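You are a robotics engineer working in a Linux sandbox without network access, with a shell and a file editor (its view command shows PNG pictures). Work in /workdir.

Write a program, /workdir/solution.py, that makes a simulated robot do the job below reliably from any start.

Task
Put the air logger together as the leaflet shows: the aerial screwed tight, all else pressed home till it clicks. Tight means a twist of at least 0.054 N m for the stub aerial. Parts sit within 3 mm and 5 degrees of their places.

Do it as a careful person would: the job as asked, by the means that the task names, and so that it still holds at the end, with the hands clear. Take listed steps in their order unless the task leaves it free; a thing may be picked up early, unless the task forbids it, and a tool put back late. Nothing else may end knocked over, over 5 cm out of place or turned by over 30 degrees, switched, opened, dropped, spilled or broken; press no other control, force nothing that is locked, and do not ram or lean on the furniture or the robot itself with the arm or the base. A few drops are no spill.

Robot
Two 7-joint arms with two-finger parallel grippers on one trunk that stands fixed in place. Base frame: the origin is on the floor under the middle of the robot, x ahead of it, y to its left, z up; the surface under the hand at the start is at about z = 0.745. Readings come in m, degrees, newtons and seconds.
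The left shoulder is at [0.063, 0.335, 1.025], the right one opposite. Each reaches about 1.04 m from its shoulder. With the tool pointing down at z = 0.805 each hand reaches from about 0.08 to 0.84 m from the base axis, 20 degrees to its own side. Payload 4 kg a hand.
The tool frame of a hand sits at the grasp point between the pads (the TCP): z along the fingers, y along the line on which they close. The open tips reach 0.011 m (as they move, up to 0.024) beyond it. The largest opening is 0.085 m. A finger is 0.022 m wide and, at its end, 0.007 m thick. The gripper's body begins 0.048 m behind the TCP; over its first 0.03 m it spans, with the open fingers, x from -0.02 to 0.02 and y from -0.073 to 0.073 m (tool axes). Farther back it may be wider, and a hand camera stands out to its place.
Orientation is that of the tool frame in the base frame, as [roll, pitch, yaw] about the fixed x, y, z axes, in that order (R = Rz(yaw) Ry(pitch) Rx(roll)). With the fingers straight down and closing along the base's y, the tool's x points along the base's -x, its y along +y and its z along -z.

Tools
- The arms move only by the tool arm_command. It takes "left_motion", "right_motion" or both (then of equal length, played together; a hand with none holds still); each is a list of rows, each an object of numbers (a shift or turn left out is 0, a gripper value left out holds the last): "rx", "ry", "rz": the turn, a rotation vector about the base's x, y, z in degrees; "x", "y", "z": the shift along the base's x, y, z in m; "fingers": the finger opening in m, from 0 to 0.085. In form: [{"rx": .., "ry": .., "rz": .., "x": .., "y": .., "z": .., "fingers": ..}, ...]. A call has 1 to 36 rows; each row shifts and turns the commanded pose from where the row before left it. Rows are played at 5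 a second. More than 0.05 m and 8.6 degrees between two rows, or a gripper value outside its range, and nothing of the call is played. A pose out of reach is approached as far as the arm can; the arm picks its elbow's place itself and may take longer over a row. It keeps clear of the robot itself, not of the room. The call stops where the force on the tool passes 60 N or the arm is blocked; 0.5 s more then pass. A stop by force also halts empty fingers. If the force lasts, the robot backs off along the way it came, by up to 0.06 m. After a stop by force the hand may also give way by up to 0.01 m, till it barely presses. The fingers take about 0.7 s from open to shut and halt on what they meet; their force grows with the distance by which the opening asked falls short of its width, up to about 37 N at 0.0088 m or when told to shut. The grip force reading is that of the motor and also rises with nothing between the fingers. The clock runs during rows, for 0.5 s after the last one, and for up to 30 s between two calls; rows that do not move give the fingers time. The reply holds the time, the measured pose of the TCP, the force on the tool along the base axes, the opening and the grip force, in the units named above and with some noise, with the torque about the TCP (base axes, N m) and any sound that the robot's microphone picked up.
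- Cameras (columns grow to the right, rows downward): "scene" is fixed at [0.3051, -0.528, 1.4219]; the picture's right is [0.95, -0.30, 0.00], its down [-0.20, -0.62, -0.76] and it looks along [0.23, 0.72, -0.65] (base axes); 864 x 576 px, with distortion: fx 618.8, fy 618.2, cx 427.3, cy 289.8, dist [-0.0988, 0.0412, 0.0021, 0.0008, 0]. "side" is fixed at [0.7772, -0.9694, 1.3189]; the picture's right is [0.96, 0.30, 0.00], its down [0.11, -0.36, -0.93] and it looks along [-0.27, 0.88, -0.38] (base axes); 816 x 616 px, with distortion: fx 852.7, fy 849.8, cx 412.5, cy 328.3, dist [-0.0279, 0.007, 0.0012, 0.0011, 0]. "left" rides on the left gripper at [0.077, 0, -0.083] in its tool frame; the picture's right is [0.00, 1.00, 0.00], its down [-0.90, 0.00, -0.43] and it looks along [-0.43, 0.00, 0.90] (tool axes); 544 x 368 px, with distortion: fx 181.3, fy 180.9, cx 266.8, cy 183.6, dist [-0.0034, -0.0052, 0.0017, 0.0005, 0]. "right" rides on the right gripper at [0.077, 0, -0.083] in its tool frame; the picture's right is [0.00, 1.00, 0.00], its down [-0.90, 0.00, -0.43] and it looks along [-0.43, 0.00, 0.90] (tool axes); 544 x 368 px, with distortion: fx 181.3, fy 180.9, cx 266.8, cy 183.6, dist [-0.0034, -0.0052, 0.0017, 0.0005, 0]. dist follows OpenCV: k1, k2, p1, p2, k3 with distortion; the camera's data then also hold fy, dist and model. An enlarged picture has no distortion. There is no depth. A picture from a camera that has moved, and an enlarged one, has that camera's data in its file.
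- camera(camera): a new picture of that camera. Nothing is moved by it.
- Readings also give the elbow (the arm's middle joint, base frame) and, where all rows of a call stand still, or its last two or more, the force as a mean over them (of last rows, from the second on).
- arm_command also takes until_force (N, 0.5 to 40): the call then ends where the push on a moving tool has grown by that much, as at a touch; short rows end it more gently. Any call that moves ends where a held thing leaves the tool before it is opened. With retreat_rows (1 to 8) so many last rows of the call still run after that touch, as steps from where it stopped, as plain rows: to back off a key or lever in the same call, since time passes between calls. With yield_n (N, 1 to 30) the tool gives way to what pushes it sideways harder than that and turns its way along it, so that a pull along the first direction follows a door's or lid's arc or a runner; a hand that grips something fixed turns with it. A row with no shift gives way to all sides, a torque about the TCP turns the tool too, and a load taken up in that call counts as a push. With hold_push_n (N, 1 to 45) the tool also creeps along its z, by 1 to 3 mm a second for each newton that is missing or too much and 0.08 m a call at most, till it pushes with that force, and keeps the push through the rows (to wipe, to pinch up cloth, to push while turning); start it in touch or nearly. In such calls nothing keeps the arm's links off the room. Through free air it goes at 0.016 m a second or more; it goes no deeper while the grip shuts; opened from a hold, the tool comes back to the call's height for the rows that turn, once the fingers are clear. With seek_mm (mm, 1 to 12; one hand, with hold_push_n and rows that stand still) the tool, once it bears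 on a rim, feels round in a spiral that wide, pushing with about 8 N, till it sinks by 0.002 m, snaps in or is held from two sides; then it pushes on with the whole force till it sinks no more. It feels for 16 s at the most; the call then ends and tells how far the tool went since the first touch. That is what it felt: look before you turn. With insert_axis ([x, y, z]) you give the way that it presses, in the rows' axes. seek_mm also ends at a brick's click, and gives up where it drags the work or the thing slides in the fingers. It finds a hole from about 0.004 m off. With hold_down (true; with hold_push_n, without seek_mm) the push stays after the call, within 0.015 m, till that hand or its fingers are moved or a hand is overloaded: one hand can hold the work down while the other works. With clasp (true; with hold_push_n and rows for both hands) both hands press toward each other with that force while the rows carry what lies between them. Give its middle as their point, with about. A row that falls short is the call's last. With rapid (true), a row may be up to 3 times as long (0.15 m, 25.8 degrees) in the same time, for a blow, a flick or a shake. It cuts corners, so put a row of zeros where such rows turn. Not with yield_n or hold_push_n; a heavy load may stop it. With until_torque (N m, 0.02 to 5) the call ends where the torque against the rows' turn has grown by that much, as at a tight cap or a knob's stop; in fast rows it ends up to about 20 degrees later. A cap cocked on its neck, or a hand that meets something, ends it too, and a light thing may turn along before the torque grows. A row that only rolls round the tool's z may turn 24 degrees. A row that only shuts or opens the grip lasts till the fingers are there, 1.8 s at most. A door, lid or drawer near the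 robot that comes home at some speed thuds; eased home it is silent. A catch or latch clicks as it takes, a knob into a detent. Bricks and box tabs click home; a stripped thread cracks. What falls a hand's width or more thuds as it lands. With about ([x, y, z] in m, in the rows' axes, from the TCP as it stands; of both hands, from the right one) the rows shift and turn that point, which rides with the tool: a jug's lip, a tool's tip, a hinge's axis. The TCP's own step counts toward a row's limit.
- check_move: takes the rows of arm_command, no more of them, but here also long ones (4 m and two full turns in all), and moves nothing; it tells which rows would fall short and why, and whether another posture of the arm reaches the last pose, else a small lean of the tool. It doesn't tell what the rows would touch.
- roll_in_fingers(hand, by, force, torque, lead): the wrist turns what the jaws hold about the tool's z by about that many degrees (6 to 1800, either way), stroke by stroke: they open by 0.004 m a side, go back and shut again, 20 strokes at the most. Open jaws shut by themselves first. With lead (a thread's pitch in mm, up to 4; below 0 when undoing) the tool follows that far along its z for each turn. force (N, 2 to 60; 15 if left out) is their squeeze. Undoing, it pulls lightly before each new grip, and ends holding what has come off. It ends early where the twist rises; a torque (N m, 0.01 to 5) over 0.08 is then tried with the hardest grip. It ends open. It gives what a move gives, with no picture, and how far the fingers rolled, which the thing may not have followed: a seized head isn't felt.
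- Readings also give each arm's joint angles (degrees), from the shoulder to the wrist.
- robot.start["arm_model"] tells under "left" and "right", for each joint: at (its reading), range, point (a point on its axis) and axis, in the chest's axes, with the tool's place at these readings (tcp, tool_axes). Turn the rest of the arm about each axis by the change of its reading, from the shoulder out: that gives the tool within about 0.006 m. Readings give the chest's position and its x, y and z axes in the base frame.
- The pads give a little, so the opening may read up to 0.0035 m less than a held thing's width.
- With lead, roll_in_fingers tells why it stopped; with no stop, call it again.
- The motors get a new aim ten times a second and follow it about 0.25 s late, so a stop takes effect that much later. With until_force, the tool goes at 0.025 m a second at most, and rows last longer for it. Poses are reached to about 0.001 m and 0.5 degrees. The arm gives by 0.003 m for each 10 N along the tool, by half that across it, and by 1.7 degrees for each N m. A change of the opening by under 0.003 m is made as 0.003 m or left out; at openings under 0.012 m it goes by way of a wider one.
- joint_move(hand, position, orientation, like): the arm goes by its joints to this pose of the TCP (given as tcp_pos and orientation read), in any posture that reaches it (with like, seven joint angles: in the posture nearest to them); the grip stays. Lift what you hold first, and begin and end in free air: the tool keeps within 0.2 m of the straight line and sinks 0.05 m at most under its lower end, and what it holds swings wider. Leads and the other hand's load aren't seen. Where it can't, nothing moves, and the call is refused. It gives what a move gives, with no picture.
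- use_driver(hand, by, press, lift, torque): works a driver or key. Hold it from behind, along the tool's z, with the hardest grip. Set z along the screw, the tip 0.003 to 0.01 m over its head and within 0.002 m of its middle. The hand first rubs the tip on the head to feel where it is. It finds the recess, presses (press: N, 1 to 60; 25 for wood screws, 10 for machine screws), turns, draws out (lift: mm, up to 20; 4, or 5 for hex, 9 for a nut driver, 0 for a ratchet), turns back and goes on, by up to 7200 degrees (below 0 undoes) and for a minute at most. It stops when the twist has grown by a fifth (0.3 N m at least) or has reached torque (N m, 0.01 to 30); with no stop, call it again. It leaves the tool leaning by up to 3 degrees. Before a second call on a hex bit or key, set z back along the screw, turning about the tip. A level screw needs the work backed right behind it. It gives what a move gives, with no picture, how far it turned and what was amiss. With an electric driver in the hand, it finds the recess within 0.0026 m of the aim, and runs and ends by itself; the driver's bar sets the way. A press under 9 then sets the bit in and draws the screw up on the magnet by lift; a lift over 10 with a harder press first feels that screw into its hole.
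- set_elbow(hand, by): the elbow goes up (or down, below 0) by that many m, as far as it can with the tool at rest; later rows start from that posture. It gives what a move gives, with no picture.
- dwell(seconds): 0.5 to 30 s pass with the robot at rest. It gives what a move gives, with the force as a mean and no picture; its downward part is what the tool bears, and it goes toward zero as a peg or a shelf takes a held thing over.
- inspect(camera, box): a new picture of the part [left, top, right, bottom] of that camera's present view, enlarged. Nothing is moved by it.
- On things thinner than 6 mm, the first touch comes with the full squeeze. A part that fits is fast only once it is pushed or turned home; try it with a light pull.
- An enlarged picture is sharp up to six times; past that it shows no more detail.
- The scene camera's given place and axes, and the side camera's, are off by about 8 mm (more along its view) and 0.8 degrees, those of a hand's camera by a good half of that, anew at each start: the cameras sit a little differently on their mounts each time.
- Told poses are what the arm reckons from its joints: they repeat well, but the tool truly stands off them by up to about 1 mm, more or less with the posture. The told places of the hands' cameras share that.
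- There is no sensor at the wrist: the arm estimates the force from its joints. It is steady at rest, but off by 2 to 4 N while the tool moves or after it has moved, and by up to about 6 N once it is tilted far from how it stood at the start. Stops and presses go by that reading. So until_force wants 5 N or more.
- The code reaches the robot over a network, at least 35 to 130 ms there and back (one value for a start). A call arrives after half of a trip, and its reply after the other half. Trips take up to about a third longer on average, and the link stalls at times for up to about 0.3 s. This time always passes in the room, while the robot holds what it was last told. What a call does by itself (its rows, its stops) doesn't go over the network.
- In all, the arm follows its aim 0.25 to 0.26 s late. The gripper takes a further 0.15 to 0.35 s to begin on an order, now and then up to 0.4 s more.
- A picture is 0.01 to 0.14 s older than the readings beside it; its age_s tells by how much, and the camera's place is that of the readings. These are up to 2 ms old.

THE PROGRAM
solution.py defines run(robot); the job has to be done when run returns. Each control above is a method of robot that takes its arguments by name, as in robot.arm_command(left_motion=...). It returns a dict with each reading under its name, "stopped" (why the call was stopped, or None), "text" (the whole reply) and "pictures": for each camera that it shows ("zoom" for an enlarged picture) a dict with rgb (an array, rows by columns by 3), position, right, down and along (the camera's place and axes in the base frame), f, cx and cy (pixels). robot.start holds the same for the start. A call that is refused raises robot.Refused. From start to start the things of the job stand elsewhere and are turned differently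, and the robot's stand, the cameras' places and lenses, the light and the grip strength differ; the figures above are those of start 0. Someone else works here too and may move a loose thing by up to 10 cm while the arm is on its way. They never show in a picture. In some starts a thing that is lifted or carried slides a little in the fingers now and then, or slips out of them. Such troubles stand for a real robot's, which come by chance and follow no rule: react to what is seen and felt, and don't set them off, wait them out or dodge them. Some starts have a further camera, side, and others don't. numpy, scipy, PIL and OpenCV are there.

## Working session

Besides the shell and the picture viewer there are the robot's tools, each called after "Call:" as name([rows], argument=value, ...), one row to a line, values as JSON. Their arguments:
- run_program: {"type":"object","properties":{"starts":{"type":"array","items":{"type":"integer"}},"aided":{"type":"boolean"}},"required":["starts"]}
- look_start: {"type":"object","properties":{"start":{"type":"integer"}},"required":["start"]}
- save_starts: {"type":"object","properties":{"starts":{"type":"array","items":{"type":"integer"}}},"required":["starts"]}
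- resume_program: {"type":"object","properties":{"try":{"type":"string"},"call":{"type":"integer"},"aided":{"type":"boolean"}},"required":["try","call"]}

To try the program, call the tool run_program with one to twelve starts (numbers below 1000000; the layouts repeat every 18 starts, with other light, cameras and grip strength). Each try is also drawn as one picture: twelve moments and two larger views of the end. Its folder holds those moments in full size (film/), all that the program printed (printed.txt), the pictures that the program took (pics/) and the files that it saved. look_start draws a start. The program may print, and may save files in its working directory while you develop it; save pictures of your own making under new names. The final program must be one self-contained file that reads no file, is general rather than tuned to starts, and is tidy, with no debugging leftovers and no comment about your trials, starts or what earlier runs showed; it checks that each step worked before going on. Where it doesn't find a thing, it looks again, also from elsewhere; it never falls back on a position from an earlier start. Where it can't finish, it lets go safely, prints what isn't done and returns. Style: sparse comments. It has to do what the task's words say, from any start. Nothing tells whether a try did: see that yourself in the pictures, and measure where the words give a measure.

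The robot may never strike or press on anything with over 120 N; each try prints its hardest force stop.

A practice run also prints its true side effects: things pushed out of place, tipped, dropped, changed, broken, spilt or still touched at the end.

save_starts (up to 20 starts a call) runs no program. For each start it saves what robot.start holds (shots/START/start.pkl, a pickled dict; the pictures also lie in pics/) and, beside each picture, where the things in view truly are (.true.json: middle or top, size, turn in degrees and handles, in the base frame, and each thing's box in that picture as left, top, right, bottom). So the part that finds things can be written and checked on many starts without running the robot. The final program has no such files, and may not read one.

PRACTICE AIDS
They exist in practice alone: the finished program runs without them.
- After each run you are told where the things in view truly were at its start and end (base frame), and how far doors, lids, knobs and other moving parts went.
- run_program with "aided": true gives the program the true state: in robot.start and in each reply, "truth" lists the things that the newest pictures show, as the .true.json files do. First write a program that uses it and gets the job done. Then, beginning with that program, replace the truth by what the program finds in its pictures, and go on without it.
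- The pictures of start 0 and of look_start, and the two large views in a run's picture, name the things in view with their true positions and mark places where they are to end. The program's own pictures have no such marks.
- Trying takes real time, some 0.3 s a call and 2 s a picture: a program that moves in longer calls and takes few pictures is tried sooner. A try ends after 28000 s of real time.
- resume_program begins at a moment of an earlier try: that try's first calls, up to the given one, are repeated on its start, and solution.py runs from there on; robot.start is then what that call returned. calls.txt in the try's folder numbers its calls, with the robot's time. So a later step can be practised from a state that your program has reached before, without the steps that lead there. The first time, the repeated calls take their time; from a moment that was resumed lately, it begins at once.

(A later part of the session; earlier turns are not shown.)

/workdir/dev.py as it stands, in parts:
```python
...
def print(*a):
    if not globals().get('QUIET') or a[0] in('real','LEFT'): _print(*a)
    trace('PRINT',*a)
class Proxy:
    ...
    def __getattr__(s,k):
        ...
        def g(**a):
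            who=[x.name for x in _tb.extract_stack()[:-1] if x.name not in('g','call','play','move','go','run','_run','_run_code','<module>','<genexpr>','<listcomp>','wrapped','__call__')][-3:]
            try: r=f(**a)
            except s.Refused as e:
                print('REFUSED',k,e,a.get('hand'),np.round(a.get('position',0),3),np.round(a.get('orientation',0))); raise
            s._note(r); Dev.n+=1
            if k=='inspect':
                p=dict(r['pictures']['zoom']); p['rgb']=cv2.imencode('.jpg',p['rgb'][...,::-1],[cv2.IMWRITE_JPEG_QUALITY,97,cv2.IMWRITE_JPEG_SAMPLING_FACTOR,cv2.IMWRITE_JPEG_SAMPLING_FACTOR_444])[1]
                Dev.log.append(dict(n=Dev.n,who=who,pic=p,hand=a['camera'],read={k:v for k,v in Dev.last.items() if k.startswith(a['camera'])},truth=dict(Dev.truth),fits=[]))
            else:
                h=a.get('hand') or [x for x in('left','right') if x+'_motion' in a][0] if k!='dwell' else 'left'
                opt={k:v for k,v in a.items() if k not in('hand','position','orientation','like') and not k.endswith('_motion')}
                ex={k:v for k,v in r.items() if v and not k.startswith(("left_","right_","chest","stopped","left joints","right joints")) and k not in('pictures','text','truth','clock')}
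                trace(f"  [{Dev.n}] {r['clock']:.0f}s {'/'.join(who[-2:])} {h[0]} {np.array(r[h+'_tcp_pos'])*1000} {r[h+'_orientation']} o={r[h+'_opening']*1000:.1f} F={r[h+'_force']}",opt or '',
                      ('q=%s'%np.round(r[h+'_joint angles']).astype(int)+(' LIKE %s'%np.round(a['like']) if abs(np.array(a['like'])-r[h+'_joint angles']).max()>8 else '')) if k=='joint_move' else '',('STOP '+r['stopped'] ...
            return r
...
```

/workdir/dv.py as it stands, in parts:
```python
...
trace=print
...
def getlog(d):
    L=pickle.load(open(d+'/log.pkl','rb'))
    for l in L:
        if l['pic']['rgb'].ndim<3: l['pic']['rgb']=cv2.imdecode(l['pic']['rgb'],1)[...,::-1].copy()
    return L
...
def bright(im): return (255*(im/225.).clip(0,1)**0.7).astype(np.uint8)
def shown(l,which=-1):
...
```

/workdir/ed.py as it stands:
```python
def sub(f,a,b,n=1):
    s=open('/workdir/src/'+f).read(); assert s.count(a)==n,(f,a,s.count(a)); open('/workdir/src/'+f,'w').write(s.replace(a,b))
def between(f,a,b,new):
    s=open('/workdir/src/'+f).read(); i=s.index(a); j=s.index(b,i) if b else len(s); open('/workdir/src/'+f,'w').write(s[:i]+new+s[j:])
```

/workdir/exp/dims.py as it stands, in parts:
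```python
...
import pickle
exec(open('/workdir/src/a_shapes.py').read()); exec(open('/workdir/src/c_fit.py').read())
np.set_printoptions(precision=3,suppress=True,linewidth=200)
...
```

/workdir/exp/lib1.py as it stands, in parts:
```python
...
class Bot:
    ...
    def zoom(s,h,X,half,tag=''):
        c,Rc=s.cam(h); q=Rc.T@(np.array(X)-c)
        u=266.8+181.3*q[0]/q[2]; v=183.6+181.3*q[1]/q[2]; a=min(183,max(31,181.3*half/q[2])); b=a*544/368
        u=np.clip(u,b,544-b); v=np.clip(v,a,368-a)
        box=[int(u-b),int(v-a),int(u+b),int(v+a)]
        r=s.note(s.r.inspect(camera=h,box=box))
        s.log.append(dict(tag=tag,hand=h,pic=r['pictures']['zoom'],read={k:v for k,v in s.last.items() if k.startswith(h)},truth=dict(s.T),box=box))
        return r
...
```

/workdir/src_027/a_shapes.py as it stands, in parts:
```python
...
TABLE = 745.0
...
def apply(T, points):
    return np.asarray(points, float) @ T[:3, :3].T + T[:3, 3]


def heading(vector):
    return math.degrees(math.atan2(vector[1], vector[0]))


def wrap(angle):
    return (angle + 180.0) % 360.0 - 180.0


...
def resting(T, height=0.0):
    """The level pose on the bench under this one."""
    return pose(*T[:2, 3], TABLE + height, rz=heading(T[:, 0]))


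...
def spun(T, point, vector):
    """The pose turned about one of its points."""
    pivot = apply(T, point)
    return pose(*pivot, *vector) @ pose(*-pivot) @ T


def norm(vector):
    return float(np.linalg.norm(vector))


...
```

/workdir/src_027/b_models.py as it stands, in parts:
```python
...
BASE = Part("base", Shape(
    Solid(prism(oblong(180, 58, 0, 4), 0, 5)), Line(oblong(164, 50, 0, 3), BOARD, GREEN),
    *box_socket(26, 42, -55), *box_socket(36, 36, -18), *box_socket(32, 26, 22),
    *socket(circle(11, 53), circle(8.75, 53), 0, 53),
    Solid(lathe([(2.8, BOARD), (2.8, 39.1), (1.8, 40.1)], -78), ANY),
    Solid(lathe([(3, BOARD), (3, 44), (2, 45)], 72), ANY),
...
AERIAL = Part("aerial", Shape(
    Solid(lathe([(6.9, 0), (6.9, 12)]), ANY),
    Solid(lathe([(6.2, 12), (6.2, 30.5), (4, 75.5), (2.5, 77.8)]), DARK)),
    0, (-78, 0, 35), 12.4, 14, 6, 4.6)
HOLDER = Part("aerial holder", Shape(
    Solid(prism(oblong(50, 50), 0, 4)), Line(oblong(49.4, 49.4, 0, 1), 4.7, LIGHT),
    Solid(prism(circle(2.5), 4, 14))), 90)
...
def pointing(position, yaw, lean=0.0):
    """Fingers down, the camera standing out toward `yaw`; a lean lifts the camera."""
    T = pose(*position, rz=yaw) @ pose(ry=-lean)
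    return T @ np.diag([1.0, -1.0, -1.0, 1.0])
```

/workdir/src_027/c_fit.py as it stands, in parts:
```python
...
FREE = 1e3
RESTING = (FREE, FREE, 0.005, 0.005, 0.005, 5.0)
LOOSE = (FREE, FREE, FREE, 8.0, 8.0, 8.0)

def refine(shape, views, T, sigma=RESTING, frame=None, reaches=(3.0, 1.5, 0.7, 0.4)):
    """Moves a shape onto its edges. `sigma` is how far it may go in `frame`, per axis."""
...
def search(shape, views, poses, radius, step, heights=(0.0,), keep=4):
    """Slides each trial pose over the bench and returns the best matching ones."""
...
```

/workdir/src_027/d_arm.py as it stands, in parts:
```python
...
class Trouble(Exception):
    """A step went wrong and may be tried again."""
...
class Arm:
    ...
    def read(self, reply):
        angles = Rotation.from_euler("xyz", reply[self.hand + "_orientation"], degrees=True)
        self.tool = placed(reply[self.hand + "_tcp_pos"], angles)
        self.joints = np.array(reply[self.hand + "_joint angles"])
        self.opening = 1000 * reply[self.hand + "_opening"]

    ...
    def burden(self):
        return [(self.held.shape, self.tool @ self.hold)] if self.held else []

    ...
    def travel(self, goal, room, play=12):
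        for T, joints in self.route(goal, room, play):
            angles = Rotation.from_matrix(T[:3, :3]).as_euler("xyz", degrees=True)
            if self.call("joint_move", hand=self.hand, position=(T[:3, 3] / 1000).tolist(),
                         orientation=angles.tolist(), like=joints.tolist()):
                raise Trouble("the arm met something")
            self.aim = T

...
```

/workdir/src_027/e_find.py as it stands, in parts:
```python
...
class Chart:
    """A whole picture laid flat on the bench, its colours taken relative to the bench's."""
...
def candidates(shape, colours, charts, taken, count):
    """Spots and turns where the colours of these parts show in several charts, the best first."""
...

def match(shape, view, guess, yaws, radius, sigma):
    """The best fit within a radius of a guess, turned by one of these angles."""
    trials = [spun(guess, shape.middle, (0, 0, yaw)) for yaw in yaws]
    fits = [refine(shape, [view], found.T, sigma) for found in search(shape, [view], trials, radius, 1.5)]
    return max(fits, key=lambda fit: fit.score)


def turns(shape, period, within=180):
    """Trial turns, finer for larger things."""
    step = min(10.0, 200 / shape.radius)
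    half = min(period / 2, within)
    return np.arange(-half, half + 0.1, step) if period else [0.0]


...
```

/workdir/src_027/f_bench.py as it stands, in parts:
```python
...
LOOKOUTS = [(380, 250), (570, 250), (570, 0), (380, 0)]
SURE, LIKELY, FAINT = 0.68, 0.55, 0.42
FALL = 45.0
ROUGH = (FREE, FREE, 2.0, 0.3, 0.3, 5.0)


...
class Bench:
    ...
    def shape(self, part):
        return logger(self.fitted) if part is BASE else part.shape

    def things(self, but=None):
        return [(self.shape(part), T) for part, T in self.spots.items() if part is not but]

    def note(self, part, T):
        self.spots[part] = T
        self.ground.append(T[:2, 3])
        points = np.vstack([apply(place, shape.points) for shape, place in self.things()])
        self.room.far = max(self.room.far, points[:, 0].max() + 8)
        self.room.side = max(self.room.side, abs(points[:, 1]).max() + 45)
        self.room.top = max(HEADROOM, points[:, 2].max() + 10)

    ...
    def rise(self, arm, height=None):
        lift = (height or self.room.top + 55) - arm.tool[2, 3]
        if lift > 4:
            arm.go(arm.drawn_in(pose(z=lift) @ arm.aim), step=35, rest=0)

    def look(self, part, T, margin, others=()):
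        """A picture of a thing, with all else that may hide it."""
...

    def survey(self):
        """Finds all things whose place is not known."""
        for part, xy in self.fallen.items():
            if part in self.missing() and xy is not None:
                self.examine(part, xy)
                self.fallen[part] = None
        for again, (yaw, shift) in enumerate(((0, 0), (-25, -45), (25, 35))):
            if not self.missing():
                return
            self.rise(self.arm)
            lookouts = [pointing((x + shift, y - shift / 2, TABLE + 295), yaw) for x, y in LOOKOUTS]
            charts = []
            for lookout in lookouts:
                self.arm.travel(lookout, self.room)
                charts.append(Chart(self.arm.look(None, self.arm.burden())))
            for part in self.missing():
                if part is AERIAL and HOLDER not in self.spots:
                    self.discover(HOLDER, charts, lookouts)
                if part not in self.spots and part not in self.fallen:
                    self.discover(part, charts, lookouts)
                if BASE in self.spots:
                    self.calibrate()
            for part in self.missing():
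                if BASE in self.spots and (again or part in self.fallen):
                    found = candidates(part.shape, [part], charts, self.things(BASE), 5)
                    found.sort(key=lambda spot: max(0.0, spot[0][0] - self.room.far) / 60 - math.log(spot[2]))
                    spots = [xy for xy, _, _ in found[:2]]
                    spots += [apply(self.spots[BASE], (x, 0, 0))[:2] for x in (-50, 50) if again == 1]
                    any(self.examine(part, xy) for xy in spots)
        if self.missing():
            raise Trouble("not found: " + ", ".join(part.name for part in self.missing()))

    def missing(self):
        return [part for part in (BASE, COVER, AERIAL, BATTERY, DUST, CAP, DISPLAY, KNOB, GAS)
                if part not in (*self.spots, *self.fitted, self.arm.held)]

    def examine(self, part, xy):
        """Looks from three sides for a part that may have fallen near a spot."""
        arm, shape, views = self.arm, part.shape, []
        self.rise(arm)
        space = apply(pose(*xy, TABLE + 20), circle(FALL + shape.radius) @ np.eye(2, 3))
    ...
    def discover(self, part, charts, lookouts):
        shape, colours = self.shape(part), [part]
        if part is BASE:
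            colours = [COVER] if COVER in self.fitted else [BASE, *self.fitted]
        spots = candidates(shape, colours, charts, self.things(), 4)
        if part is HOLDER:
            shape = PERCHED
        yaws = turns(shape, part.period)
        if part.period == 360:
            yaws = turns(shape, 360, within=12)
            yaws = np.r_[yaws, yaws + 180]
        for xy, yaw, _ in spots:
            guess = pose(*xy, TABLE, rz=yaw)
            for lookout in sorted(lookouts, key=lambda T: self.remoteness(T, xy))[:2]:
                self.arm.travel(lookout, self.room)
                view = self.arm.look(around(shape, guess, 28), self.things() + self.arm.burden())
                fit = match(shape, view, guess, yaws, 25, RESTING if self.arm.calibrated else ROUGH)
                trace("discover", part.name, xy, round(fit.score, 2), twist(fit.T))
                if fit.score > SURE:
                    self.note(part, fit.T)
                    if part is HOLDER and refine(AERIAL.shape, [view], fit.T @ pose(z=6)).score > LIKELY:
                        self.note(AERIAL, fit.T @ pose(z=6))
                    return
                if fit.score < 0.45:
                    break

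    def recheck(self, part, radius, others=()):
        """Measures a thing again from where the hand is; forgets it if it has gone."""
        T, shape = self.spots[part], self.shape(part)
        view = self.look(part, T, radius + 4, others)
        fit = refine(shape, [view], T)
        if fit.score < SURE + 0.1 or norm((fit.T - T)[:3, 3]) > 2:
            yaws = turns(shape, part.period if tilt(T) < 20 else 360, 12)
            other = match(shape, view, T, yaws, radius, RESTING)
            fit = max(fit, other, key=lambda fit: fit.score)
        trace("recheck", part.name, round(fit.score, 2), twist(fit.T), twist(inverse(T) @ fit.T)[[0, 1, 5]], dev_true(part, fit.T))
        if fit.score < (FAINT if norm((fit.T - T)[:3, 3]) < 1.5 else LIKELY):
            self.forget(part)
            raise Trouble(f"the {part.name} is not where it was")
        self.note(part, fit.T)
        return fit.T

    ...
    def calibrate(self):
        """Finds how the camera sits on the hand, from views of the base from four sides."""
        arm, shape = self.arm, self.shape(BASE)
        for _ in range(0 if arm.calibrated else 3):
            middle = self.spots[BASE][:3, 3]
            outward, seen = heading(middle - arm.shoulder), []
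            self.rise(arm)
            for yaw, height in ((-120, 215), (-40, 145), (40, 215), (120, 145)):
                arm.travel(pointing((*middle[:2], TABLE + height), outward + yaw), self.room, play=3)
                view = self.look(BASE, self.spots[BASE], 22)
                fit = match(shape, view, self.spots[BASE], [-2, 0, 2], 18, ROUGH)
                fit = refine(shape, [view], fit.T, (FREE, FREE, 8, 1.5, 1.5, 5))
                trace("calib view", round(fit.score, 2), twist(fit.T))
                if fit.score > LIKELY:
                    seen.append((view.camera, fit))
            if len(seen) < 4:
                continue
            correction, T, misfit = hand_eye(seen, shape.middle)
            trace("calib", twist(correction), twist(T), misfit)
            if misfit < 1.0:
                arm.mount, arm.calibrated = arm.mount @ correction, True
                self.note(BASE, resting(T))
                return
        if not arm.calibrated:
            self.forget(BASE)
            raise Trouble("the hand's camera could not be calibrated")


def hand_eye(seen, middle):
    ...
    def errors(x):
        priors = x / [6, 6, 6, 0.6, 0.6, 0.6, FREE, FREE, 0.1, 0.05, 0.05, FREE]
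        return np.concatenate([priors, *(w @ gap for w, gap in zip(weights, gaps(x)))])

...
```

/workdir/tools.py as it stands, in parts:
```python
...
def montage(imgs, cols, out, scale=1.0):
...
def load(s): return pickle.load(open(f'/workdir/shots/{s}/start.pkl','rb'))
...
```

```bash
cd /workdir; for s in 32 18 20 19; do echo == $s; grep -E '^(recheck base|roll|stroke)' runs/027_start$s/trace.txt | cut -c1-150 | tail -22; done
```

```text
== 32
recheck base 0.98 [534.62 190.86 745.     0.     0.   -44.68] [ 0.02  0.19 -0.06] true-est [0.38 0.14 0.5 ] tilt 0
recheck base 0.96 [533.97 190.07 745.     0.     0.   -44.43] [ 0.1  -1.02  0.25] true-est [ 0.03 -0.07  0.5 ] tilt 0
recheck base 0.92 [534.59 189.47 745.     0.     0.   -44.53] [ 0.86  0.01 -0.1 ] true-est [-0.59  0.53  0.5 ] tilt 0
recheck base 0.96 [534.52 189.47 745.     0.     0.   -44.49] [-0.05 -0.04  0.05] true-est [-0.52  0.53  0.5 ] tilt 0
recheck base 0.96 [534.   189.64 745.     0.     0.   -44.53] [-0.5  -0.25 -0.04] true-est [0.   0.36 0.5 ] tilt 0
recheck base 0.96 [534.24 189.41 745.     0.     0.   -44.59] [ 0.34  0.01 -0.06] true-est [-0.24  0.59  0.5 ] tilt 0
recheck base 0.96 [534.02 189.42 745.     0.     0.   -44.57] [-0.17 -0.15  0.02] true-est [-0.02  0.58  0.5 ] tilt 0
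recheck base 0.91 [533.75 189.2  745.     0.     0.   -44.59] [-0.04 -0.34 -0.02] true-est [0.25 0.8  0.5 ] tilt 0
recheck base 0.94 [533.65 189.55 745.     0.    -0.   -44.62] [-0.32  0.18 -0.03] true-est [0.35 0.45 0.5 ] tilt 0
stroke 3.6 [ 39.8  38.4  41.8 109.1 -34.5  46.1 -14.7] seat err [ 0.21 -0.06  3.  ] tilt 0
stroke 3.2 [ 53.1  50.6  68.5 109.9 -55.3  61.1   4.7] seat err [ 0.93 -0.71  3.  ] tilt 0
stroke 2.8000000000000003 [ 57.7  67.8  89.7 109.8 -68.9  82.3  15.3] seat err [-0.49  0.66  3.  ] tilt 0
stroke 2.4000000000000004 [ 57.8  69.1  91.1 109.8 -69.7  84.   15.7] seat err [-0.49 -0.71  2.  ] tilt 0
stroke 2.0000000000000004 [ 57.7  70.5  92.6 109.7 -70.6  85.8  16.5] seat err [-0.49 -0.71  2.  ] tilt 0
stroke 1.6000000000000005 [ 57.7  72.   94.  109.7 -71.6  87.6  17.2] seat err [-1.2  0.   2. ] tilt 0
stroke 1.2000000000000006 [ 57.6  73.4  95.4 109.8 -72.5  89.3  17.8] seat err [-0.49 -0.71  1.  ] tilt 0
stroke 0.8000000000000006 [ 57.5  74.8  96.9 109.8 -73.3  91.1  18.4] seat err [0.22 0.   1.  ] tilt 0
roll None 144.0
roll None 144.0
roll the twist at the wrist rose to the torque asked for 2.0
roll the twist at the wrist rose to the torque asked for 2.0
recheck base 0.93 [518.95 178.26 745.     0.    -0.   -57.96] [ -2.52 -18.36 -13.34] true-est [0.05 0.74 0.5 ] tilt 0
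== 18
recheck base 0.95 [ 546.18  217.69  745.     -0.     -0.   -149.22] [0.55 0.16 0.12] true-est [-0.18  0.31  0.5 ] tilt 0
recheck base 0.95 [ 545.97  217.3   745.     -0.     -0.   -149.28] [ 0.37  0.23 -0.06] true-est [0.03 0.7  0.5 ] tilt 0
recheck base 0.96 [ 546.4   217.53  745.     -0.     -0.   -149.28] [-0.48  0.02  0.  ] true-est [-0.4   0.47  0.5 ] tilt 0
recheck base 0.94 [ 545.83  217.6   745.     -0.     -0.   -149.29] [ 0.45 -0.36 -0.02] true-est [0.17 0.4  0.5 ] tilt 0
recheck base 0.91 [ 545.32  217.78  745.     -0.     -0.   -149.27] [ 0.35 -0.41  0.02] true-est [0.68 0.22 0.5 ] tilt 0
recheck base 0.97 [ 545.56  217.79  745.     -0.     -0.   -149.3 ] [-0.21  0.11 -0.02] true-est [0.44 0.21 0.5 ] tilt 0
recheck base 0.97 [ 545.58  218.03  745.     -0.     -0.   -149.32] [-0.13 -0.19 -0.03] true-est [ 0.42 -0.03  0.5 ] tilt 0
recheck base 0.96 [ 545.57  218.32  745.     -0.     -0.   -149.4 ] [-0.14 -0.26 -0.07] true-est [ 0.43 -0.32  0.5 ] tilt 0
recheck base 0.94 [ 545.91  217.55  745.     -0.     -0.   -149.28] [0.1  0.84 0.12] true-est [0.09 0.45 0.5 ] tilt 0
recheck base 0.89 [ 546.3   217.39  745.     -0.     -0.   -149.24] [-0.25  0.34  0.04] true-est [-0.3   0.61  0.5 ] tilt 0
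stroke 3.6 [ 40.8  65.7  74.6  81.3 -63.4  80.1 -95.5] seat err [-0.71  1.08  4.  ] tilt 0
stroke 3.2 [ 41.7  67.8  78.   81.4 -65.8  82.1 -94.8] seat err [ 0.59 -0.74  3.  ] tilt 0
stroke 2.8000000000000003 [ 42.   68.5  79.4  81.6 -67.   83.2 -94. ] seat err [-0.39 -0.4   3.  ] tilt 0
stroke 2.4000000000000004 [ 42.2  69.5  80.9  81.5 -68.1  84.4 -93.7] seat err [0.53 0.56 2.  ] tilt 0
stroke 2.0000000000000004 [ 42.4  70.5  82.2  81.6 -69.3  85.3 -93.3] seat err [-0.55  0.46  2.  ] tilt 0
stroke 1.6000000000000005 [ 42.6  71.4  83.7  81.8 -70.6  86.5 -92.5] seat err [0.38 0.08 2.  ] tilt 0
stroke 1.2000000000000006 [ 42.7  72.2  85.   81.8 -71.5  87.6 -92.3] seat err [0.38 0.08 1.  ] tilt 0
stroke 0.8000000000000006 [ 42.8  73.2  86.4  81.7 -72.7  88.7 -91.6] seat err [-0.55  0.46  1.  ] tilt 0
roll None 144.0
roll the twist at the wrist rose to the torque asked for 111.0
roll the twist at the wrist rose to the torque asked for 2.0
recheck base 0.93 [ 541.5   227.66  745.     -0.     -0.   -157.45] [ -1.13 -11.28  -8.22] true-est [-0.5   0.34  0.5 ] tilt 0
== 20
recheck base 0.97 [615.32 247.95 745.    -0.    -0.    83.09] [ 0.11 -0.21 -0.36] true-est [-0.32  0.05  0.5 ] tilt 0
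recheck base 0.99 [615.45 247.59 745.    -0.    -0.    83.15] [-0.34 -0.17  0.07] true-est [-0.45  0.41  0.5 ] tilt 0
recheck base 0.96 [615.62 248.15 745.    -0.    -0.    83.14] [ 0.57 -0.09 -0.02] true-est [-0.62 -0.15  0.5 ] tilt 0
recheck base 0.96 [615.12 248.37 745.    -0.    -0.    83.22] [0.16 0.51 0.08] true-est [-0.12 -0.37  0.5 ] tilt 0
recheck base 0.95 [615.07 247.65 745.    -0.    -0.    83.13] [-0.72 -0.03 -0.09] true-est [-0.07  0.35  0.5 ] tilt 0
recheck base 1.0 [614.32 247.96 745.    -0.    -0.    83.16] [0.21 0.78 0.03] true-est [0.68 0.04 0.5 ] tilt 0
recheck base 0.99 [614.5  247.73 745.    -0.    -0.    83.18] [-0.2  -0.2   0.02] true-est [0.5  0.27 0.5 ] tilt 0
recheck base 0.99 [614.58 247.71 745.    -0.    -0.    83.24] [-0.01 -0.09  0.06] true-est [0.42 0.29 0.5 ] tilt 0
recheck base 0.93 [615.6  247.34 745.    -0.    -0.    83.32] [-0.24 -1.06  0.08] true-est [-0.6   0.66  0.5 ] tilt 0
recheck base 0.91 [615.68 247.51 745.    -0.    -0.    83.27] [ 0.18 -0.05 -0.06] true-est [-0.68  0.49  0.5 ] tilt 0
stroke 3.6 [ 48.8  66.1  74.   78.9 -63.   80.  -58.5] seat err [ 0.59 -0.09  3.  ] tilt 0
stroke 3.2 [ 49.   67.1  75.6  78.6 -64.3  81.4 -58.3] seat err [ 0.59 -0.09  3.  ] tilt 0
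stroke 2.8000000000000003 [ 49.3  67.8  77.   78.8 -65.6  82.3 -57.5] seat err [-0.51  0.8   3.  ] tilt 0
stroke 2.4000000000000004 [ 49.5  68.6  78.3  78.9 -66.7  83.3 -56.8] seat err [-0.41 -0.2   2.  ] tilt 0
stroke 2.0000000000000004 [ 49.8  69.5  79.7  79.  -68.   84.2 -56.5] seat err [-0.51  0.8   2.  ] tilt 0
stroke 1.6000000000000005 [ 50.   70.6  81.3  78.8 -69.1  85.6 -56.2] seat err [-0.51  0.8   2.  ] tilt 0
stroke 1.2000000000000006 [ 50.1  71.2  82.5  79.  -70.2  86.4 -55.4] seat err [-0.41 -0.2   1.  ] tilt 0
stroke 0.8000000000000006 [ 50.2  72.2  83.8  78.8 -71.3  87.6 -55.3] seat err [-0.41 -0.2   1.  ] tilt 0
roll None 144.0
roll the twist at the wrist rose to the torque asked for 111.0
roll the twist at the wrist rose to the torque asked for 2.0
recheck base 0.94 [624.5  246.21 745.    -0.    -0.    76.51] [-0.26 -8.91 -6.76] true-est [-0.5  -0.21  0.5 ] tilt 0
== 19
recheck base 0.86 [430.57  78.66 745.     0.    -0.    88.94] [-0.1  -0.26 -0.26] true-est [-0.57  0.34  0.5 ] tilt 0
recheck base 0.96 [430.85  78.48 745.     0.    -0.    89.01] [-0.18 -0.29  0.07] true-est [-0.85  0.52  0.5 ] tilt 0
recheck base 0.99 [430.78  78.73 745.     0.    -0.    89.03] [0.25 0.08 0.03] true-est [-0.78  0.27  0.5 ] tilt 0
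recheck base 0.95 [430.98  78.48 745.     0.    -0.    89.05] [-0.25 -0.21  0.01] true-est [-0.98  0.52  0.5 ] tilt 0
recheck base 0.94 [430.46  79.21 745.     0.    -0.    89.16] [0.72 0.53 0.12] true-est [-0.46 -0.21  0.5 ] tilt 0
recheck base 0.93 [430.12  79.5  745.     0.    -0.    89.15] [ 0.28  0.35 -0.01] true-est [-0.12 -0.5   0.5 ] tilt 0
recheck base 1.0 [430.09  79.09 745.     0.    -0.    89.13] [-0.41  0.02 -0.02] true-est [-0.09 -0.09  0.5 ] tilt 0
recheck base 0.99 [429.83  79.2  745.     0.    -0.    89.08] [ 0.11  0.26 -0.05] true-est [ 0.17 -0.2   0.5 ] tilt 0
recheck base 0.94 [430.19  79.03 745.     0.    -0.    89.15] [-0.17 -0.37  0.06] true-est [-0.19 -0.03  0.5 ] tilt 0
recheck base 0.9 [430.4   79.2  745.     0.    -0.    89.07] [ 0.18 -0.2  -0.07] true-est [-0.4 -0.2  0.5] tilt 0
stroke 3.6 [ 75.8  52.5  60.9  96.  -51.2  63.5 -88.5] seat err [-0.01 -0.36  3.  ] tilt 0
stroke 3.2 [ 80.7  61.2  75.2  96.  -61.6  74.1 -81.4] seat err [-0.01 -0.36  3.  ] tilt 0
stroke 2.8000000000000003 [ 81.4  64.4  79.6  95.9 -65.   78.3 -79.5] seat err [-0.01 -0.36  3.  ] tilt 0
stroke 2.4000000000000004 [ 82.   66.7  82.8  96.2 -67.3  80.9 -78.1] seat err [-0.01 -0.36  2.  ] tilt 0
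stroke 2.0000000000000004 [ 82.4  67.7  84.2  96.3 -68.3  82.1 -77.5] seat err [ 0.99 -0.34  2.  ] tilt 0
stroke 1.6000000000000005 [ 82.5  68.9  85.6  96.2 -69.3  83.6 -77. ] seat err [-0.02  0.64  1.  ] tilt 0
stroke 1.2000000000000006 [ 82.6  69.9  86.8  96.4 -70.3  84.6 -76.3] seat err [-0.01 -0.36  1.  ] tilt 0
stroke 0.8000000000000006 [ 82.8  71.3  88.4  96.4 -71.5  86.2 -76. ] seat err [-0.01 -0.36  1.  ] tilt 0
roll None 144.0
roll the twist at the wrist rose to the torque asked for 111.0
roll the twist at the wrist rose to the torque asked for 1.0
recheck base 0.88 [437.2   78.71 745.     0.    -0.    84.3 ] [-0.38 -6.81 -4.77] true-est [-0.2  -0.71  0.5 ] tilt 0
```

```bash
cd /workdir; grep -h '^calib \[' runs/02[4-7]*/trace.txt | cut -c1-60; grep -A14 '^stroke 0.8' runs/027_start32/trace.txt | cut -c1-330; tail -n 14 runs/027_start32/trace.txt | cut -c1-250; python - <<'E'
import sys; sys.path.insert(0,'/workdir')
from dv import *
L=getlog('runs/027_start34')
b=[l for l in L if any(abs(f['size'][0]-180)<0.05 and f['size'][2]>40 for f in l['fits'])]
print([(l['n'],l['who'][-1]) for l in b])
sel=[b[0],b[17],b[18],b[19]]+[l for l in b if 'recheck' in l['who']][:5]
montage([shown(l) for l in sel],3,'pics/m.png',1)
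E
```

```text
calib [ 3.57 -3.28 -1.01  0.1   0.12  0.04] [612.6  -98.79 7
calib [-1.74  0.59 -3.91 -0.52 -0.22 -0.08] [613.84 -97.88 7
calib [ 1.52 -0.35  3.6  -0.14 -0.11 -0.07] [443.01 162.43 7
calib [ 3.54 -2.53  4.32 -0.4   0.14  0.02] [492.08 198.64 7
calib [-3.47 -0.1   2.23  0.01 -0.12  0.  ] [469.85 113.4  7
calib [ 2.67 -2.55  1.28  0.04  0.03 -0.02] [532.06 218.73 7
calib [-1.82 -0.32  3.64  0.15 -0.12 -0.02] [481.26 186.37 7
calib [-0.37  2.    8.12  0.09  0.15  0.07] [585.78 335.65 7
calib [ 0.46  2.86  4.74 -0.15  0.52  0.24] [452.55 113.07 7
calib [-0.65  0.8   7.46 -0.01 -0.32 -0.14] [499.27 122.51 7
calib [-0.14 -4.59  7.48  0.25 -0.1  -0.03] [570.12 143.42 7
calib [-4.23  6.21  2.45 -0.31 -0.02  0.51] [569.07 143.49 7
calib [ 4.54  1.98  3.69 -0.05  0.03 -0.06] [ 547.82  219.5 
calib [-1.45 -3.82 -1.89  0.1   0.16  0.1 ] [430.41  78.59 7
calib [-3.22  2.77 -4.1   0.05 -0.43 -0.18] [533.83 190.94 7
calib [ 0.93 -3.81  5.69  0.39  0.1   0.04] [522.26 166.22 7
calib [ 5.73  3.9  -6.53  0.46 -0.03 -0.09] [379.18 166.31 7
calib [-1.69 -1.78 -0.02  0.27 -0.33 -0.15] [378.5  166.89 7
calib [ 1.97 -1.82  9.42 -0.08  0.25  0.1 ] [ 386.78  120.09
calib [ 1.31  4.91  1.58 -0.22  0.14  0.05] [ 386.21  120.2 
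calib [ 0.22  1.07 -3.79 -0.22 -0.04 -0.04] [614.85 248.9  7
calib [-5.11  0.41  3.55 -0.1  -0.22 -0.03] [630.48 363.51 7
calib [-2.   -2.53  2.81  0.16  0.03  0.04] [ 547.79  218.59
calib [-3.17  0.74 -8.07 -0.05  0.04  0.07] [430.17  78.77 7
calib [-0.84  2.01 -2.29 -0.09  0.15  0.08] [614.19 248.6  7
calib [ 2.63 -3.86  4.39  0.09 -0.07 -0.06] [630.55 363.21 7
calib [ 2.81 -3.14 -3.01  0.22 -0.34 -0.19] [534.49 190.12 7
calib [-0.81 -6.39 -6.71 -0.04  0.09  0.06] [522.   165.45 7
calib [ 1.41 -6.12 14.32  0.03  0.26  0.09] [379.64 166.11 7
calib [ 1.92 -3.39  1.32  0.06 -0.05 -0.06] [379.78 166.05 7
calib [ 0.43  0.15 -5.64  0.02 -0.4  -0.2 ] [ 385.63  121.01
stroke 0.8000000000000006 [ 57.5  74.8  96.9 109.8 -73.3  91.1  18.4] seat err [0.22 0.   1.  ] tilt 0
  [325] 515s fasten/screw l [477.7 244.2 818.4] [-179.8, 0.1, -109.1] o=18.7 F=[-1.3, -0.7, 1.0] {'by': 144, 'force': 30, 'torque': 0.07, 'lead': 1.0}   {'fingers rolled': 144.0, 'strokes': 2}
roll None 144.0
  [326] 518s screw/wind_back l [477.2 243.9 818.4] [179.6, -0.5, 35.8] o=18.7 F=[-1.8, -0.5, 1.6]    
  [327] 519s screw/wind_back l [477.2 244.  818.5] [179.6, -0.5, 35.7] o=18.7 F=[-1.7, -0.6, 1.7]    
  [328] 528s fasten/screw l [477.3 243.7 818.5] [-179.6, -0.2, -108.2] o=18.7 F=[-1.8, 0.1, -0.8] {'by': 144, 'force': 30, 'torque': 0.07, 'lead': 1.0}   {'fingers rolled': 144.0, 'strokes': 2}
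roll None 144.0
  [329] 530s screw/wind_back l [477.4 243.  818.7] [179.5, 0.2, 35.3] o=18.7 F=[-0.7, -1.6, 1.1]    
  [330] 531s screw/wind_back l [477.9 244.3 817.9] [-180.0, 0.3, 35.4] o=18.7 F=[-1.5, -1.6, 1.3]    
  [331] 543s fasten/screw l [477.6 244.6 818. ] [179.9, 0.3, 29.7] o=18.7 F=[-2.8, -0.3, 1.4] {'by': 144, 'force': 30, 'torque': 0.07, 'lead': 1.0}  STOP the twist at the wrist rose to the torque asked for {'fingers rolled': 2.0, 'strokes': 2}
roll the twist at the wrist rose to the torque asked for 2.0
  [332] 544s screw/wind_back l [477.6 244.8 818.2] [179.9, 0.2, 35.6] o=18.7 F=[-0.8, -0.7, 0.5]    
  [333] 545s screw/wind_back l [478.  244.4 818.2] [-179.9, -0.2, 35.5] o=18.7 F=[-1.6, -0.7, 1.3]    
  [334] 557s fasten/screw l [477.8 244.5 818.3] [-179.9, -0.2, 33.3] o=18.7 F=[-1.2, -2.1, 1.3] {'by': 144, 'force': 30, 'torque': 0.07, 'lead': 1.0}  STOP the twist at the wrist rose to the torque asked for {'fingers rolled': 2.0, 'strokes': 2}
roll the twist at the wrist rose to the torque asked for 2.0
  [336] 559s screw/wind_back l [477.9 244.4 818.4] [-179.9, -0.2, 35.6] o=18.7 F=[-2.2, -0.8, 1.1]    
  [337] 560s stroke/fingers l [477.7 244.5 818.4] [-179.9, -0.2, 35.6] o=12.5 F=[-2.9, -0.6, 0.4]    
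  [338] 560s screw/stroke l [477.8 244.6 818.4] [180.0, -0.2, 35.7] o=12.5 F=[-6.2, -0.5, 13.9]    
  [339] 562s screw/stroke l [478.  244.7 818. ] [179.7, -0.2, 26.9] o=12.5 F=[-4.5, -0.8, 12.6]    
  [340] 562s screw/stroke l [478.  244.7 818. ] [179.8, -0.2, 26.8] o=12.5 F=[-2.1, -0.6, 0.0]    
  [341] 564s stroke/fingers l [478.1 244.7 818. ] [-179.7, 0.1, 26.8] o=21.3 F=[-2.3, 0.7, 0.4]    
  [342] 565s fasten/screw l [478.6 244.5 893.3] [-179.9, -0.1, 26.7] o=21.3 F=[-1.9, 0.0, 2.3]    
recheck base 0.93 [518.95 178.26 745.     0.    -0.   -57.96] [ -2.52 -18.36 -13.34] true-est [0.05 0.74 0.5 ] tilt 0
DONE aerial [] 0.91 height [ 0.2  -0.02  0.62] seat err [-0.23 -0.64  0.  ] tilt 0
  [345] 569s back_off/fingers l [478.5 244.5 893. ] [-179.9, -0.1, 26.7] o=29.3 F=[-1.8, -0.1, 2.3]    
  [346] 570s back_off/rise l [478.1 244.  923.3] [-179.9, -0.1, 26.7] o=29.3 F=[-0.2, 0.2, 0.8]    
  [347] 570s withdraw/rise l [478.2 244.6 993.2] [-179.9, -0.2, 26.8] o=29.3 F=[-2.2, 1.1, 1.4]    
PRINT The logger is assembled.
PRINT real 824 cpu 41 pictures 99
[(11, 'look'), (12, 'look'), (13, 'look'), (14, 'look'), (50, 'look'), (52, 'look'), (53, 'look'), (54, 'look'), (55, 'look'), (71, 'look'), (72, 'look'), (73, 'look'), (74, 'look'), (85, 'look'), (87, 'look'), (89, 'look'), (91, 'look'), (93, 'look'), (119, 'look'), (123, 'look'), (130, 'look'), (157, 'look'), (161, 'look'), (171, 'look'), (198, 'look'), (202, 'look'), (214, 'look'), (243, 'look'), (247, 'look'), (257, 'look'), (307, 'look')]
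```

View /workdir/pics/m.png

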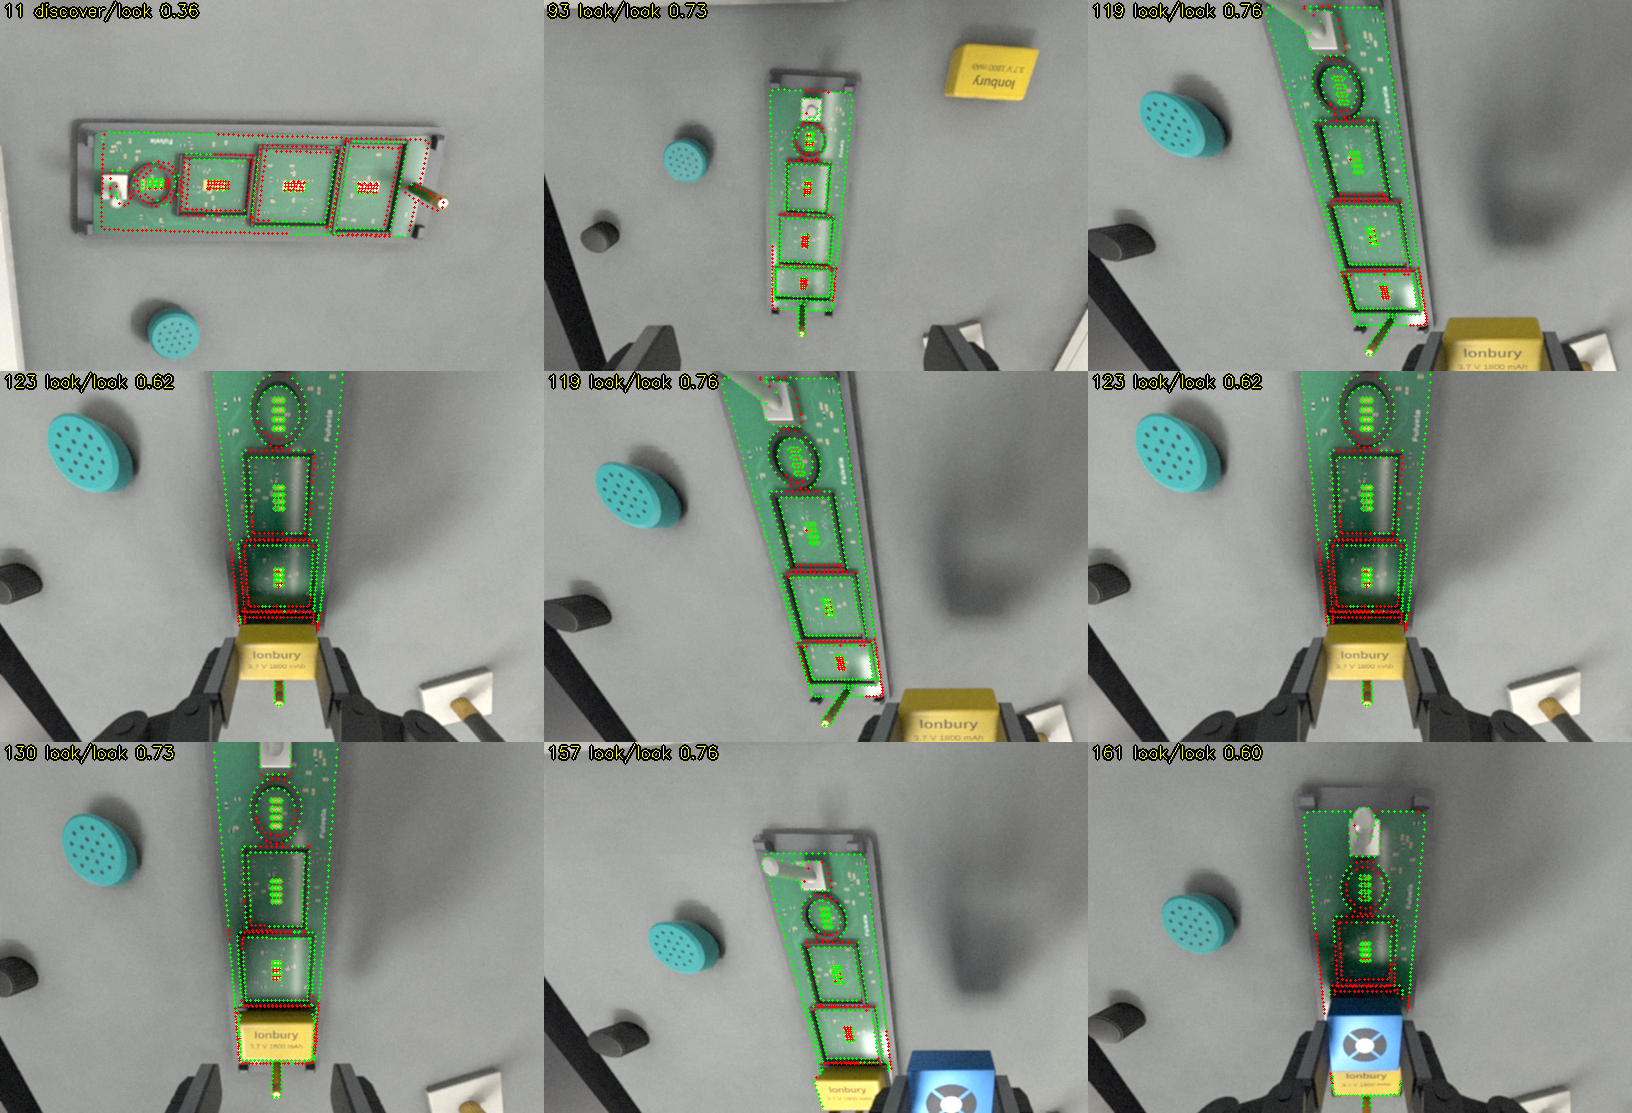

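```bash
cd /workdir; cat > exp/t22.py <<'E'
import sys,re; sys.path.insert(0,'/workdir')
from dv import *
from collections import defaultdict
TR={'base':'logger base','battery':'battery pack','dust sensor':'dust sensor','display':'display module','gas sensor':'gas sensor','cover':'logger cover','inlet cap':'inlet cap','menu knob':'menu knob','aerial':'stub aerial','aerial holder':'aerial holder'}
good,bad=defaultdict(list),defaultdict(list)
for d in sorted(glob.glob('runs/02[4-7]*')):
    L=pickle.load(open(d+'/log.pkl','rb')); ls=[l for l in L if 'discover' in l['who']]
    lines=[l for l in open(d+'/trace.txt') if l.startswith('discover')]
    if len(ls)!=len(lines): print(d,len(ls),len(lines)); continue
    for l,s in zip(ls,lines):
        m=re.match(r'discover (.*?) \[.*?\] (\S+) \[(.*)\]',s); x=np.array(m[3].split(),float); t=l['truth'].get(TR[m[1]])
        ok=t is not None and norm(np.array(t['centre'][:2])*1000-x[:2])<9 and t['tilt']<10 and (m[1] not in('base','cover') or abs(wrap(t['yaw']-x[5]))<5)
        (good if ok else bad)[m[1]].append(float(m[2]))
for k in TR: print(k,'good',sorted(good[k])[:8],len(good[k]),'bad',sorted(bad[k])[::-1][:8],len(bad[k]))
E
python exp/t22.py; ls pics | head -80
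```

```text
base good [0.26, 0.42, 0.43, 0.51, 0.51, 0.68, 0.69, 0.7] 36 bad [0.27, 0.26, 0.24, 0.24, 0.21, 0.17, 0.17, 0.14] 8
battery good [0.69, 0.7, 0.76, 0.81, 0.82, 0.82, 0.83, 0.95] 29 bad [] 0
dust sensor good [0.82, 0.82, 0.83, 0.83, 0.83, 0.83, 0.84, 0.84] 28 bad [] 0
display good [0.77, 0.77, 0.81, 0.81, 0.81, 0.82, 0.83, 0.85] 28 bad [] 0
gas sensor good [0.64, 0.66, 0.68, 0.7, 0.76, 0.8, 0.8, 0.8] 30 bad [0.26, 0.24, 0.18, 0.14, 0.13] 5
cover good [0.57, 0.92, 0.93, 0.94, 0.96, 0.96, 0.97, 0.97] 32 bad [0.45, 0.4, 0.39, 0.28, 0.28, 0.26, 0.23, 0.22] 8
inlet cap good [0.73, 0.74, 0.76, 0.79, 0.8, 0.8, 0.81, 0.81] 32 bad [] 0
menu knob good [0.51, 0.65, 0.69, 0.85, 0.87, 0.88, 0.88, 0.9] 35 bad [0.38, 0.32, 0.24, 0.24, 0.22, 0.22, 0.0] 7
aerial good [] 0 bad [] 0
aerial holder good [0.7, 0.7, 0.71, 0.71, 0.72, 0.89, 0.9, 0.92] 36 bad [] 0
m.png
m1.png
m2.png
```

```bash
cd /workdir; python - <<'E'
from ed import *
between('e_find.py','def match(','def turns','''def match(shape, view, guess, yaws, radius, rough=False):
    """The best fit within a radius of a guess; rough, if the camera's place is not yet known well."""
    sigma, heights = (ROUGH, range(-20, 21, 5)) if rough else (RESTING, [0])
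    trials = [spun(guess, shape.middle, (0, 0, yaw)) for yaw in yaws]
    found = search(shape, [view], trials, radius, 1.5, heights)
    return max((refine(shape, [view], fit.T, sigma) for fit in found), key=lambda fit: fit.score)


''')
sub('c_fit.py',"LOOSE = (","ROUGH = (FREE, FREE, 8.0, 1.5, 1.5, 5.0)\nLOOSE = (")
sub('f_bench.py',"ROUGH = (FREE, FREE, 2.0, 0.3, 0.3, 5.0)\n","")
sub('f_bench.py',"25, RESTING if self.arm.calibrated else ROUGH)","25, not self.arm.calibrated)")
sub('f_bench.py',"                if fit.score > SURE:\n                    self.note(part, fit.T)","                if fit.score > (LIKELY if part is BASE else SURE):\n                    self.note(part, fit.T)")
sub('f_bench.py',"yaws, radius, RESTING)","yaws, radius)")
sub('f_bench.py',"""                view = self.look(BASE, self.spots[BASE], 22)
                fit = match(shape, view, self.spots[BASE], [-2, 0, 2], 18, ROUGH)
                fit = refine(shape, [view], fit.T, (FREE, FREE, 8, 1.5, 1.5, 5))
""","""                view = self.look(BASE, guess, 25)
                fit = match(shape, view, guess, [-2, 0, 2], 25, rough=True)
                fit = refine(shape, [view], fit.T, ROUGH)
""")
sub('f_bench.py',"""            middle = self.spots[BASE][:3, 3]
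            outward, seen = heading(middle - arm.shoulder), []
""","""            guess = resting(self.spots[BASE])
            outward, seen = heading(guess[:3, 3] - arm.shoulder), []
""")
sub('f_bench.py',"pointing((*middle[:2], TABLE + height), outward + yaw)","pointing(apply(guess, (0, 0, height)), outward + yaw)")
sub('f_bench.py',"[6, 6, 6, 0.6","[6, 6, 8, 0.6")
between('f_bench.py','    def survey(self)','    def missing','''    def survey(self):
        """Finds all things whose place is not known, the base first."""
        for part, xy in self.fallen.items():
            if part in self.missing() and xy is not None:
                self.examine(part, xy)
                self.fallen[part] = None
        for again, (yaw, shift) in enumerate(((0, 0), (-25, -45), (25, 35))):
            if not self.missing():
                return
            lookouts = [pointing((x + shift, y - shift / 2, TABLE + 295), yaw) for x, y in LOOKOUTS]
            charts = self.charts(lookouts)
            if BASE not in self.spots:
                self.discover(BASE, charts, lookouts)
            if BASE not in self.spots:
                continue
            if not self.arm.calibrated:
                self.calibrate()
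                charts = self.charts(lookouts)
            for part in self.missing():
                if part is AERIAL and HOLDER not in self.spots:
                    self.discover(HOLDER, charts, lookouts)
                if part not in self.spots and part not in self.fallen:
                    self.discover(part, charts, lookouts)
            for part in self.missing():
                if again or part in self.fallen:
                    found = candidates(part.shape, [part], charts, self.things(BASE), 5)
                    found.sort(key=lambda spot: max(0.0, spot[0][0] - self.room.far) / 60 - math.log(spot[2]))
                    spots = [xy for xy, _, _ in found[:2]]
                    spots += [apply(self.spots[BASE], (x, 0, 0))[:2] for x in (-50, 50) if again == 1]
                    any(self.examine(part, xy) for xy in spots)
        if self.missing():
            raise Trouble("not found: " + ", ".join(part.name for part in self.missing()))

    def charts(self, lookouts):
        self.rise(self.arm)
        charts = []
        for lookout in lookouts:
            self.arm.travel(lookout, self.room)
            charts.append(Chart(self.arm.look(None, self.arm.burden())))
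        return charts

''')
s=open('dev.py').read()
s=s.replace("F={r[h+'_force']}\",","F={r[h+'_force']}\"+(f\" Tq={r[h+'_torque']}\" if 'stroke' in who or 'screw' in who else ''),")
open('dev.py','w').write(s)
E
ls runs/002_start0/pics runs/003_start0/pics | head -60
```

```text
runs/002_start0/pics:
000_left.json
000_left.png
000_right.json
000_right.png
000_scene.json
000_scene.png
000_side.json
000_side.png
001_zoom.json
001_zoom.png
002_zoom.json
002_zoom.png
003_zoom.json
003_zoom.png
004_zoom.json
004_zoom.png
005_zoom.json
005_zoom.png
006_zoom.json
006_zoom.png
007_zoom.json
007_zoom.png
008_left.json
008_left.png

runs/003_start0/pics:
000_left.json
000_left.png
000_right.json
000_right.png
000_scene.json
000_scene.png
000_side.json
000_side.png
006_zoom.json
006_zoom.png
010_zoom.json
010_zoom.png
015_zoom.json
015_zoom.png
020_zoom.json
020_zoom.png
025_zoom.json
025_zoom.png
030_zoom.json
030_zoom.png
035_zoom.json
035_zoom.png
039_zoom.json
039_zoom.png
044_zoom.json
044_zoom.png
```

View /workdir/start0/pics/000_scene.png

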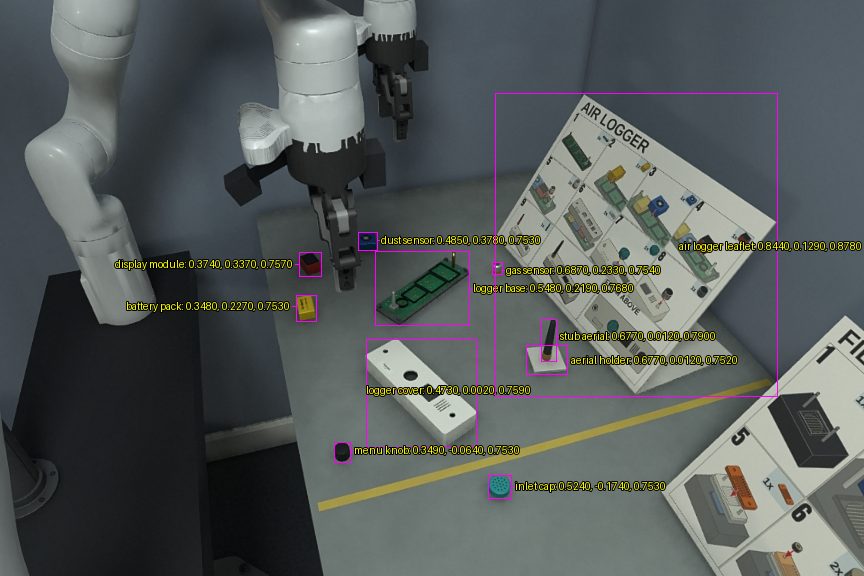

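```bash
cd /workdir; python - <<'E'
import sys; sys.path.insert(0,'/workdir')
from dv import *
ims=[bright(cv2.imread(f)[...,::-1]) for f in sorted(glob.glob('runs/002_start0/pics/*zoom.png'))]
print([i.shape for i in ims])
ims=[cv2.resize(i,(816,560)) for i in ims]
montage(ims,3,'pics/m.png',0.8)
E
```

```text
[(576, 864, 3), (576, 864, 3), (576, 864, 3), (576, 864, 3), (576, 864, 3), (576, 864, 3), (371, 544, 3)]
```

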